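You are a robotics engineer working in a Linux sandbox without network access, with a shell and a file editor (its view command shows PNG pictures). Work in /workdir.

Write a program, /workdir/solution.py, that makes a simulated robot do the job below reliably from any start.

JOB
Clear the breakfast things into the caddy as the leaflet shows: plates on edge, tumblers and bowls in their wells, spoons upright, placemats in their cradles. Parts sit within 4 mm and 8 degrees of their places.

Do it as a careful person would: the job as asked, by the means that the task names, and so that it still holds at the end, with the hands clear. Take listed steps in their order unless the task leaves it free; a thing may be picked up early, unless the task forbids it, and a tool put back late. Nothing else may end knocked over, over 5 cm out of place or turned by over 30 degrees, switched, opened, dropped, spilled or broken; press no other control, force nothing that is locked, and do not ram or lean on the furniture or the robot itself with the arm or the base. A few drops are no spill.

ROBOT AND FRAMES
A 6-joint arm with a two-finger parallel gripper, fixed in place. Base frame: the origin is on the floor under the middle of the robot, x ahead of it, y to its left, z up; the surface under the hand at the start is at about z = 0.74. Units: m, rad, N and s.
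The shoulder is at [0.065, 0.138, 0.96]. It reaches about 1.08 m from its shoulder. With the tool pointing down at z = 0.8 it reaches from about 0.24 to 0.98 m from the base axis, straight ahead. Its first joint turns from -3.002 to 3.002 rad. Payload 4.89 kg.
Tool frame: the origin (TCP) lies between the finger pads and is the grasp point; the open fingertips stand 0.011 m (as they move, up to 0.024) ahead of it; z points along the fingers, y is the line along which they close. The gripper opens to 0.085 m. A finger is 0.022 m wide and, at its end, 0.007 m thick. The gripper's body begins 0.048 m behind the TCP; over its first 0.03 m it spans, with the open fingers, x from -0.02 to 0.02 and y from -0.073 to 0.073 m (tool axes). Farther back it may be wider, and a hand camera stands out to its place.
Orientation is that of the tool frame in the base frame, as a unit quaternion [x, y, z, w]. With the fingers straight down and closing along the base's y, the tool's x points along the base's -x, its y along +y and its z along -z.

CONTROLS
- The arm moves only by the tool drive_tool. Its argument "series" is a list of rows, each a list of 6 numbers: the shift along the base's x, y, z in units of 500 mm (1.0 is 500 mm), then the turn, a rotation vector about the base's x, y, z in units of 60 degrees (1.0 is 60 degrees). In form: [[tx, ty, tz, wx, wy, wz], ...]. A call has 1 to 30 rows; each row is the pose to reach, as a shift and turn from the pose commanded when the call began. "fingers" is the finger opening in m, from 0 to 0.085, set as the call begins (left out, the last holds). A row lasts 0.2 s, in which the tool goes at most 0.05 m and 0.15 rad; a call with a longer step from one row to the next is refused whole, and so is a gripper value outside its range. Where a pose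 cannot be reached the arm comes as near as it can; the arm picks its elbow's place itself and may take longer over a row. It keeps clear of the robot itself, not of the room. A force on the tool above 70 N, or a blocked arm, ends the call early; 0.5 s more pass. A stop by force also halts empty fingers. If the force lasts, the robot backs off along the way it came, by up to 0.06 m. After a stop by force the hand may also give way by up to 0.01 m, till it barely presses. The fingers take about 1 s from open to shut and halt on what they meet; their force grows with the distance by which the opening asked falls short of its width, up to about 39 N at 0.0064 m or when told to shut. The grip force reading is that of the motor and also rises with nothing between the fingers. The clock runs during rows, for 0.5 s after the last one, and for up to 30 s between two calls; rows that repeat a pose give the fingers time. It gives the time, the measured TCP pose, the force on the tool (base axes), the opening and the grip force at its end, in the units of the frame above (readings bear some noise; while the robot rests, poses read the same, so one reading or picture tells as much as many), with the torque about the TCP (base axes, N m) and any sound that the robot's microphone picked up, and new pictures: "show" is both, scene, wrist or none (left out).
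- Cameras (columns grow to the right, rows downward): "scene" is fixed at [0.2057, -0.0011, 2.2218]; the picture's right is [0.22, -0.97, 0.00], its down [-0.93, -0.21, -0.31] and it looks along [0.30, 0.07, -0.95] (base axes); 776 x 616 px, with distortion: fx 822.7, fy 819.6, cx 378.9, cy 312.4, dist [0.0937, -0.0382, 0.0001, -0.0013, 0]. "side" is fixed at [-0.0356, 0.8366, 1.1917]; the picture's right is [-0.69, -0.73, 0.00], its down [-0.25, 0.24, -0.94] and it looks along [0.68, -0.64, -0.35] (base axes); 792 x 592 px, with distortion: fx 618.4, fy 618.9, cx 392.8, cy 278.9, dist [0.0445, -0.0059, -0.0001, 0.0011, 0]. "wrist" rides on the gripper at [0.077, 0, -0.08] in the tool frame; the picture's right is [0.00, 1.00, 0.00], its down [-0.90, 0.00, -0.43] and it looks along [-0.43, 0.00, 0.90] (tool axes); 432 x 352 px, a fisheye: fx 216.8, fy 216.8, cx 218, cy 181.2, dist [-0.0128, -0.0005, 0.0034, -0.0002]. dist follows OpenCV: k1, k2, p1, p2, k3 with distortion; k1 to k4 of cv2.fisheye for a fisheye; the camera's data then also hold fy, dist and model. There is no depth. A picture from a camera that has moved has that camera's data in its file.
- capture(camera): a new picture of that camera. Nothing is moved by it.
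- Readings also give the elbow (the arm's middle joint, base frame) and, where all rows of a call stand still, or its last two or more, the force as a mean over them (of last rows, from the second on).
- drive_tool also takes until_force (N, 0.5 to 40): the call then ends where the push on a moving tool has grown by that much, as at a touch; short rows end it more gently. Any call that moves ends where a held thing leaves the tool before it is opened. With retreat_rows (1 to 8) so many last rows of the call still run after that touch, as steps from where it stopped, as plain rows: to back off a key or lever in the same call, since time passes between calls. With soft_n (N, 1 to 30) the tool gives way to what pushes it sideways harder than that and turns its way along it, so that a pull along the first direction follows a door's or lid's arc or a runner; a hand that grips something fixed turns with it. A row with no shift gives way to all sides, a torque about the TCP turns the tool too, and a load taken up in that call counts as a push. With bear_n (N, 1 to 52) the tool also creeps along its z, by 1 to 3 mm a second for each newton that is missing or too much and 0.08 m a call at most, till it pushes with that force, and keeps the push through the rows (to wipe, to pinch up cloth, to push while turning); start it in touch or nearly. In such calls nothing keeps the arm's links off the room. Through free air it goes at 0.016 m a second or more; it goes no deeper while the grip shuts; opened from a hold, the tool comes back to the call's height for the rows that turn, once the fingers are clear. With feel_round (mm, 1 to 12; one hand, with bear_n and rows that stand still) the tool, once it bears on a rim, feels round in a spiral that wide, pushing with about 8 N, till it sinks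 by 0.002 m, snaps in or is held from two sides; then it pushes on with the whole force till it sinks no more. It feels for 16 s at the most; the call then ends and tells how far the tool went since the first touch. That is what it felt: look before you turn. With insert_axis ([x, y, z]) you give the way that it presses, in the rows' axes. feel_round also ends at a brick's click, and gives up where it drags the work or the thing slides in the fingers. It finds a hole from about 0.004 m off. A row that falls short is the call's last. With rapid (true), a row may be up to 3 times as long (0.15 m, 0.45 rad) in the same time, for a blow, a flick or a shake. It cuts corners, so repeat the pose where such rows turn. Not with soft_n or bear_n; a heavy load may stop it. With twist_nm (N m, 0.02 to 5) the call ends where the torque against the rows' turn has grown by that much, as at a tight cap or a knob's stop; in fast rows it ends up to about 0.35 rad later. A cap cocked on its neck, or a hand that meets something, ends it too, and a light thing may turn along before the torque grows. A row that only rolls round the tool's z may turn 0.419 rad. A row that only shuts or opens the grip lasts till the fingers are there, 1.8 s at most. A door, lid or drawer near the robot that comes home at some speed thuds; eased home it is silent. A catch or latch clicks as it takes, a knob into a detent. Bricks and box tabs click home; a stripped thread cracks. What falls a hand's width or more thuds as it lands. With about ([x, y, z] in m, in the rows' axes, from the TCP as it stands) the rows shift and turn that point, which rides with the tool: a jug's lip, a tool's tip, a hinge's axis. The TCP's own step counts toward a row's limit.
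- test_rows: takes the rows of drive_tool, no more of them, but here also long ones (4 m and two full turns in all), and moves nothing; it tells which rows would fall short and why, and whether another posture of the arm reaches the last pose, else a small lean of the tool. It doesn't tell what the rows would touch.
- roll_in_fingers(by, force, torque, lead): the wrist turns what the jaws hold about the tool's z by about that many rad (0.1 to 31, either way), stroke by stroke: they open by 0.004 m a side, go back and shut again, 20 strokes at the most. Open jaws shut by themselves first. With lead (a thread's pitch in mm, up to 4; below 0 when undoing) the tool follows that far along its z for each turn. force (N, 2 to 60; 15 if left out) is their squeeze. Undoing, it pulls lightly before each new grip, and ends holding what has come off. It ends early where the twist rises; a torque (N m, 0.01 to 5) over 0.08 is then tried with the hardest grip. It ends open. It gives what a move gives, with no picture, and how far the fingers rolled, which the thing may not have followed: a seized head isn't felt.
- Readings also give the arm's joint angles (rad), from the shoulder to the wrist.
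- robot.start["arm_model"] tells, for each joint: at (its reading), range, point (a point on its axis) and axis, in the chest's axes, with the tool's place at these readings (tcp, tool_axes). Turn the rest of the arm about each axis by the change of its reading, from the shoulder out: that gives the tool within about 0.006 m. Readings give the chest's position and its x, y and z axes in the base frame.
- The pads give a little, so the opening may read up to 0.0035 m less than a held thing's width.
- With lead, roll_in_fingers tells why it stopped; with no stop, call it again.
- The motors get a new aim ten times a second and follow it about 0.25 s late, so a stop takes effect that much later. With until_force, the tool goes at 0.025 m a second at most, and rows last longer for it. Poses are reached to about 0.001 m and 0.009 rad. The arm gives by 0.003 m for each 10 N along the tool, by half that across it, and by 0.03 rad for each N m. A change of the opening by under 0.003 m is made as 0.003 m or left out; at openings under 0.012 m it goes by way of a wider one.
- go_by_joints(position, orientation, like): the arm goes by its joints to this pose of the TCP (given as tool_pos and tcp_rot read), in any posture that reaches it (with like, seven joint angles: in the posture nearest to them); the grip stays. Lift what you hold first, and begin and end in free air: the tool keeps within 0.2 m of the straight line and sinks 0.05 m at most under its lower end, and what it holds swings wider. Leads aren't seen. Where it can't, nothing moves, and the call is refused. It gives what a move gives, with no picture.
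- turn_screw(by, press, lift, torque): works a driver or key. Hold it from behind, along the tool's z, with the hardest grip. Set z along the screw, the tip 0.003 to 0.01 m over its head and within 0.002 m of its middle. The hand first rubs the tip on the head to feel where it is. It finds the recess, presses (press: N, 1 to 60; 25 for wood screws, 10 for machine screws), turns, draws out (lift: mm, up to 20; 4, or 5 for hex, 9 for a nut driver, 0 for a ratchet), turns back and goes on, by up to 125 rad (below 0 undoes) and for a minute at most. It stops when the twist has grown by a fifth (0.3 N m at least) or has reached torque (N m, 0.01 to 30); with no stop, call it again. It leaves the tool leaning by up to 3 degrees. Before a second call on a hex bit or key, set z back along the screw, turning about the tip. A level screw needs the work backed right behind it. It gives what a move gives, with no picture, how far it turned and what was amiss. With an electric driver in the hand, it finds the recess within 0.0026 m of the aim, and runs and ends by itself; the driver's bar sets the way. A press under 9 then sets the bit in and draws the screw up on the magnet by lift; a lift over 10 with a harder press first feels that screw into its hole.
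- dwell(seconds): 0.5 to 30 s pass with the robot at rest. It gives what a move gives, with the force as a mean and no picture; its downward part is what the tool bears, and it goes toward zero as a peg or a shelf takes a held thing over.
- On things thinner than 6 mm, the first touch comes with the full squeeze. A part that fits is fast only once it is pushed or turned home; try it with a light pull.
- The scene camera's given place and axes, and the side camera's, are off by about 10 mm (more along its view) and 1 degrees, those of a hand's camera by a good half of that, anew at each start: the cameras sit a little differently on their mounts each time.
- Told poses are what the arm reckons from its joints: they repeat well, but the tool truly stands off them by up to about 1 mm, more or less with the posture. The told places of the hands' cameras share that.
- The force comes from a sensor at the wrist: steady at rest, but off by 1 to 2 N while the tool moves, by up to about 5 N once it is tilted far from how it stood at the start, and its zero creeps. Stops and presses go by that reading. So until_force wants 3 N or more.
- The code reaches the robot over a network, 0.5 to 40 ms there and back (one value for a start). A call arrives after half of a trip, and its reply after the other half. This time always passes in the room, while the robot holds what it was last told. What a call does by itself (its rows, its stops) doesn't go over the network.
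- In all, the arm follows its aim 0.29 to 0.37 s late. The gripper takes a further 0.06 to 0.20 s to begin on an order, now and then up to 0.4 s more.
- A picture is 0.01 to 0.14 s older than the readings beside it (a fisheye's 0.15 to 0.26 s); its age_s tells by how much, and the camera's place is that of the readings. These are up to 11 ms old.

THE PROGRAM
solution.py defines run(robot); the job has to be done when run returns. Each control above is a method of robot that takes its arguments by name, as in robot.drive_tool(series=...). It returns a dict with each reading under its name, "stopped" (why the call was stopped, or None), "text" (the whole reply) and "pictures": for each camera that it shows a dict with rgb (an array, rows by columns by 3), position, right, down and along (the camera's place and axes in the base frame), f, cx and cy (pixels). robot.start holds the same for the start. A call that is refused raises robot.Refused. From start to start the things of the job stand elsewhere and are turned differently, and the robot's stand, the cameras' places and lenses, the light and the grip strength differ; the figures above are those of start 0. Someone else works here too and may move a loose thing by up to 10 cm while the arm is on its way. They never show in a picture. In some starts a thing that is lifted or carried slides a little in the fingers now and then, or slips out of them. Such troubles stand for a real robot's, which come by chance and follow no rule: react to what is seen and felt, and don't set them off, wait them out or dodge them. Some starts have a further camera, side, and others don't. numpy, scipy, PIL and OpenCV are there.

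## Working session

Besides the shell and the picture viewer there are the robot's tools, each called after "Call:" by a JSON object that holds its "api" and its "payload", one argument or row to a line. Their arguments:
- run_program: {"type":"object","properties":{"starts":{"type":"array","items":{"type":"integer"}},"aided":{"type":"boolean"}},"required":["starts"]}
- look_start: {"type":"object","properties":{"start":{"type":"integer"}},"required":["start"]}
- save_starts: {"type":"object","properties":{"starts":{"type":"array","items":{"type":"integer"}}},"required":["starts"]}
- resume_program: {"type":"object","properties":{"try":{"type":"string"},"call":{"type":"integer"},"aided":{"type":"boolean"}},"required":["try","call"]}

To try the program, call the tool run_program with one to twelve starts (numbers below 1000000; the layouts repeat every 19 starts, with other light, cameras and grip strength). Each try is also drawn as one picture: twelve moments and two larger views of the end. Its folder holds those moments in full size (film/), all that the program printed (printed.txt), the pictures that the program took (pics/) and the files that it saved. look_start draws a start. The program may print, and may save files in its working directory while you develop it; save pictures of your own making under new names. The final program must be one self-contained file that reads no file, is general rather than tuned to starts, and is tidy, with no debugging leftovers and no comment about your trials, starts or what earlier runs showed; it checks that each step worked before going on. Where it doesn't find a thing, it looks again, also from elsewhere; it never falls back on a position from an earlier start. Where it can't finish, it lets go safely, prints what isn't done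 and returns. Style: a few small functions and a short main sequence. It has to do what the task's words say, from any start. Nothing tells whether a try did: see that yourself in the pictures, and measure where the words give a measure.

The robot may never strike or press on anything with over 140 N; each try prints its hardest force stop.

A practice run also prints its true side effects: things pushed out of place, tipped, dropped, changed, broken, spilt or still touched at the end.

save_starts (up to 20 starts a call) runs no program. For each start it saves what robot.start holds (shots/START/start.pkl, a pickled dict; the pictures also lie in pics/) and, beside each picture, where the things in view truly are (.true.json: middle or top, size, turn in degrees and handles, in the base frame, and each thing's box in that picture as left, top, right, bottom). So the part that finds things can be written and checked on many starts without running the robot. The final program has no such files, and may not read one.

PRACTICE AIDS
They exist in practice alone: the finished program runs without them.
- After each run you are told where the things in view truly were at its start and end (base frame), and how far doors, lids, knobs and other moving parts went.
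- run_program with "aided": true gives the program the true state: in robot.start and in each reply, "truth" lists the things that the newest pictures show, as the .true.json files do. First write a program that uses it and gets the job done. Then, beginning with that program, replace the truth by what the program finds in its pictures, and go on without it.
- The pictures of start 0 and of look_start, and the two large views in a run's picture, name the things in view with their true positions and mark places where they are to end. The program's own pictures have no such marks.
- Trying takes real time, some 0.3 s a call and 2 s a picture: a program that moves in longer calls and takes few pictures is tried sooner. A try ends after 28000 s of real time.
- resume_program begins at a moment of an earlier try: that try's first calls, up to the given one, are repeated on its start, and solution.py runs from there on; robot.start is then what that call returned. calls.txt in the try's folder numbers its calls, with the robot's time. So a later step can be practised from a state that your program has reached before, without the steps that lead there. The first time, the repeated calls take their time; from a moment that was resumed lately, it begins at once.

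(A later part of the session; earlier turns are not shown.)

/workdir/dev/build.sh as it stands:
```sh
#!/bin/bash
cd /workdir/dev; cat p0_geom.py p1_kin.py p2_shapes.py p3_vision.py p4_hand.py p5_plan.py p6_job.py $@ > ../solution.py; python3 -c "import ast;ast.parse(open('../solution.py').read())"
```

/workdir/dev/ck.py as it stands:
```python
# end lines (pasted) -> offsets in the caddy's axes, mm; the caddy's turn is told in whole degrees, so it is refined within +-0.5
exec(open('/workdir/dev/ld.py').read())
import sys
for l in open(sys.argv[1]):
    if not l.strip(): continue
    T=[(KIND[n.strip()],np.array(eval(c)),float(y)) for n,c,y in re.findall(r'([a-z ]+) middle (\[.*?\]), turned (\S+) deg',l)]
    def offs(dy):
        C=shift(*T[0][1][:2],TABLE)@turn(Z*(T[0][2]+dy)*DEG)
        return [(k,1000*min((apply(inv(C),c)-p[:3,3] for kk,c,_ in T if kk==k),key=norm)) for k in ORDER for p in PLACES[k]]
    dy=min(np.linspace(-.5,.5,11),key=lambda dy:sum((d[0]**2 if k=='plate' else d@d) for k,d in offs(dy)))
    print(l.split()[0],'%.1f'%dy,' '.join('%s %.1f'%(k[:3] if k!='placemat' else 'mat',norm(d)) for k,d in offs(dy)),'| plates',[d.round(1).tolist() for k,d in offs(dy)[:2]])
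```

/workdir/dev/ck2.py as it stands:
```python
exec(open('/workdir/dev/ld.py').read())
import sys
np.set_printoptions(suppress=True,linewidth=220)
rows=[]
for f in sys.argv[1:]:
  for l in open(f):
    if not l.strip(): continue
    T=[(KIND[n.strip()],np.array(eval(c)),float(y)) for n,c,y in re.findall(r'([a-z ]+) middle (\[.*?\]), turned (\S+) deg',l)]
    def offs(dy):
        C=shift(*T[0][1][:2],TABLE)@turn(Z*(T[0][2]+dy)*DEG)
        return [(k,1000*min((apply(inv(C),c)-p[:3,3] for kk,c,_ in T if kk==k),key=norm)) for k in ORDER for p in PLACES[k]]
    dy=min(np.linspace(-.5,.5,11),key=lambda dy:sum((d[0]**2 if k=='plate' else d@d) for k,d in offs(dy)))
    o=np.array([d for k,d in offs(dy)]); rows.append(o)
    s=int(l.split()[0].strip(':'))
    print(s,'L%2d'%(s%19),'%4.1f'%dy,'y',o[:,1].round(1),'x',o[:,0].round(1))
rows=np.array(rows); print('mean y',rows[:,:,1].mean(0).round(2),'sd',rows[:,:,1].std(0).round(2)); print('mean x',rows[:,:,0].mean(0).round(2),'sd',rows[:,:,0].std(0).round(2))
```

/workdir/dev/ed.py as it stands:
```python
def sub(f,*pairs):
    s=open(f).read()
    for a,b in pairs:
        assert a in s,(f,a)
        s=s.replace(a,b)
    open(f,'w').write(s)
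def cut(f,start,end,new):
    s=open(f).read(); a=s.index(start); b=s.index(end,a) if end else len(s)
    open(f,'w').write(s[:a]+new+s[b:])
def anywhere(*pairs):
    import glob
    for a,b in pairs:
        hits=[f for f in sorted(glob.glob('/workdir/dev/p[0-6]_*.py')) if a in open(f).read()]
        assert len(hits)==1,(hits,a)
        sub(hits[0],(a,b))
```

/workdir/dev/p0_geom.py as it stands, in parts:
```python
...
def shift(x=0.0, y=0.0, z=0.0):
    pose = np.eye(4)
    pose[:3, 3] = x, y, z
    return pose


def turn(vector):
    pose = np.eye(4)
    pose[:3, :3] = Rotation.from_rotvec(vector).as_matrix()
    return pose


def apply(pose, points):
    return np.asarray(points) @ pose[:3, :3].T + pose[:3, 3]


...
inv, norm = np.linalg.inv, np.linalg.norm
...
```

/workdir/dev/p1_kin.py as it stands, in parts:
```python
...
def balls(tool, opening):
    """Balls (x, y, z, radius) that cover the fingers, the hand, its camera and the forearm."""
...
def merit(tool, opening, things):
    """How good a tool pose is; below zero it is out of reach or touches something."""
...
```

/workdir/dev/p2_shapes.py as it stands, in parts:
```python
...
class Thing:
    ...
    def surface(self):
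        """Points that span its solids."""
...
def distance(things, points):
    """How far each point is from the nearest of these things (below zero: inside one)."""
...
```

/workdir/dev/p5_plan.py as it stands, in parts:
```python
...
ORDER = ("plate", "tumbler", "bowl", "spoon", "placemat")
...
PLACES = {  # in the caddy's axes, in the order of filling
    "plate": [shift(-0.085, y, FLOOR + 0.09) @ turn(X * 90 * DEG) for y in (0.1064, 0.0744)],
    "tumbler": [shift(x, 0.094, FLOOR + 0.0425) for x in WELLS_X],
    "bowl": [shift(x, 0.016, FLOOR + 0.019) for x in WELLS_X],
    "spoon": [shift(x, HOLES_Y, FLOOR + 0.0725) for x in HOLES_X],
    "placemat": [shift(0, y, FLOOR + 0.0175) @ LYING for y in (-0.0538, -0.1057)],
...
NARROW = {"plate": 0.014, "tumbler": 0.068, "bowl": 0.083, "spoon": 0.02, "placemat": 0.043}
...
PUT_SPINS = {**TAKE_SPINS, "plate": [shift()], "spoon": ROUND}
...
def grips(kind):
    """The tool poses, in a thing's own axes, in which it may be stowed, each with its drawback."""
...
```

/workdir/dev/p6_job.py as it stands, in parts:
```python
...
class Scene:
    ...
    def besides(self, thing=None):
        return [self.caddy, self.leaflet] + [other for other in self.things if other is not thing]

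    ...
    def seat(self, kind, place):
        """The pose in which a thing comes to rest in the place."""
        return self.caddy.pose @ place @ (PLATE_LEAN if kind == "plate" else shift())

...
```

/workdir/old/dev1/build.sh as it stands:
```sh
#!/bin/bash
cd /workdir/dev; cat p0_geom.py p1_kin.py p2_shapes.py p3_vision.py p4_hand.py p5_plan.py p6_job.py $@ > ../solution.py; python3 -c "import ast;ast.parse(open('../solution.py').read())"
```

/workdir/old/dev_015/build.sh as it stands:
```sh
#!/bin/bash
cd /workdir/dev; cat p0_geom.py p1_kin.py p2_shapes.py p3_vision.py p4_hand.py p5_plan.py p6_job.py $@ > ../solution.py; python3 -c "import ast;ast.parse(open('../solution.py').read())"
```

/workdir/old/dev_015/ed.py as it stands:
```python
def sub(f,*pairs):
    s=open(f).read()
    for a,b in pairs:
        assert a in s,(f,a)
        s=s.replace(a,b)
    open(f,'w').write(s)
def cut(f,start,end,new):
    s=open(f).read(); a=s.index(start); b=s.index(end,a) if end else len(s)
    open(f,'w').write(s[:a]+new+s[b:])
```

Call:
{"api": "run_program", "payload": {
  "starts": [260],
  "aided": true
}}

```text
start 260: the program ran to its end; ended at 408 s after 170 calls; force stops 0; side effects: none; picture: runs/046_start260/film.png
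truly, at the start (base frame, m): clearing caddy middle [0.758, 0.07, 0.784], turned -90.0 degrees; breakfast plate middle [0.681, 0.365, 0.75], turned -5.0 degrees; steel curry bowl middle [0.958, 0.169, 0.759], turned 167.0 degrees; steel tumbler middle [0.838, 0.352, 0.782], turned -114.0 degrees; breakfast spoon middle [0.95, 0.364, 0.746], turned 123.0 degrees; rolled placemat middle [0.831, 0.529, 0.757], turned 12.0 degrees; breakfast plate middle [0.675, -0.235, 0.75], turned -20.0 degrees; steel curry bowl middle [0.841, -0.213, 0.759], turned -91.0 degrees; steel tumbler middle [0.846, -0.325, 0.782], turned -91.0 degrees; breakfast spoon middle [0.949, -0.204, 0.746], turned -84.0 degrees; rolled placemat middle [0.769, -0.406, 0.757], turned -2.0 degrees
truly, at the end (base frame, m): clearing caddy middle [0.758, 0.07, 0.784], turned -90.0 degrees; breakfast plate middle [0.867, 0.156, 0.841], turned -91.0 degrees; steel curry bowl middle [0.958, 0.169, 0.759], turned 167.0 degrees; steel tumbler middle [0.852, 0.012, 0.794], turned -121.0 degrees; breakfast spoon middle [0.95, 0.364, 0.746], turned 123.0 degrees; rolled placemat middle [0.831, 0.529, 0.757], turned 12.0 degrees; breakfast plate middle [0.835, 0.155, 0.841], turned 90.0 degrees; steel curry bowl middle [0.774, 0.013, 0.771], turned -88.0 degrees; steel tumbler middle [0.851, -0.066, 0.794], turned -93.0 degrees; breakfast spoon middle [0.949, -0.204, 0.746], turned -84.0 degrees; rolled placemat middle [0.769, -0.406, 0.757], turned -2.0 degrees; leaflet middle [1.1, -0.105, 0.873], turned -93.0 degrees
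{'Looking again: the tumbler is not where it was': 1}
```

```bash
cd /workdir/dev; ./build.sh; cat > mix.py <<'EOF'
import sys
src=open('/workdir/dev/t2.py').read()
head,body=src.split("for s in map(int,sys.argv[1:]):")
exec(head)
real=layout; LS=[real(s) for s in range(19)]
def gap(t,others): return min(distance(others,t.surface()).min(),min(distance([t],o.surface()).min() for o in others))
def layout(s):
    rng=np.random.default_rng(s); c,l,_=LS[rng.integers(19)]
    j=shift(*rng.normal(0,.008,2)); caddy,leaf=Thing('caddy',j@c.pose),Thing('leaflet',j@l.pose); things=[]
    for k in rng.permutation(10):
        while True:
            t=LS[rng.integers(19)][2][k]; p=t.pose.copy(); xy=p[:2,3]+rng.normal(0,.012,2)
            p=turn(Z*rng.normal(0,.12))@p; p[:2,3]=xy; t=Thing(t.kind,p)
            if gap(t,[caddy,leaf]+things)>MIN and norm(xy)<RMAX: break
        things.append(t)
    return caddy,leaf,things
MIN=min(gap(t,[c]+[o for o in T if o is not t]) for c,l,T in LS for t in T); RMAX=max(norm(t.pose[:2,3]) for c,l,T in LS for t in T)
if __name__=='__main__':
    if len(sys.argv)==1:
        print(MIN,RMAX,sorted(round(1000*min(gap(t,[c]+[o for o in T if o is not t]) for t in T)) for c,l,T in LS),sorted(round(1000*min(gap(t,[l]) for t in T)) for c,l,T in LS))
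        for k in range(5): print(LS[0][2][k].kind,sorted(round(1000*max(norm(T[k].pose[:2,3]),norm(T[k+5].pose[:2,3]))) for c,l,T in LS))
    exec("for s in map(int,sys.argv[1:]):"+body)
EOF
python3 mix.py
```

```text
0.017013707435924785 1.0552772147639689 [17, 19, 19, 19, 20, 20, 23, 23, 24, 24, 25, 25, 27, 27, 29, 29, 30, 32, 32] [21, 24, 24, 24, 25, 32, 38, 39, 40, 46, 48, 49, 55, 55, 58, 60, 62, 70, 77]
plate [556, 581, 589, 605, 647, 649, 660, 663, 670, 675, 682, 686, 708, 709, 722, 727, 733, 773, 790]
bowl [701, 709, 752, 774, 777, 793, 800, 817, 851, 854, 883, 890, 901, 915, 921, 941, 973, 984, 1011]
tumbler [705, 771, 793, 811, 829, 850, 862, 874, 897, 904, 909, 925, 929, 935, 936, 945, 948, 953, 1031]
spoon [799, 814, 815, 845, 850, 854, 878, 880, 889, 903, 929, 937, 950, 953, 960, 968, 1017, 1055, 1055]
placemat [724, 725, 748, 771, 808, 810, 811, 838, 842, 843, 843, 865, 867, 892, 898, 921, 927, 955, 985]
```

```bash
cd /workdir/dev; export OMP_NUM_THREADS=1 ROUTE=1; (python3 mix.py $(seq 100 129) > mixa.txt 2>&1 & python3 mix.py $(seq 130 159) > mixb.txt 2>&1; wait); cat mixa.txt mixb.txt | sed 's/ma\[l15 g44\/5\]/M/g; s/ma\[l0 g45\/5\]/M/g; s/sp\[l-39 r0 s0\]/S/g; s/pl\[l22\]/P/g; s/tu\[l0\]/T/g; s/bo\[l0\]/B/g'
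```

```text
Still running in the background as job /tmp/bash_jobs.1000/76f2e47c2210 (pid 14299).
```

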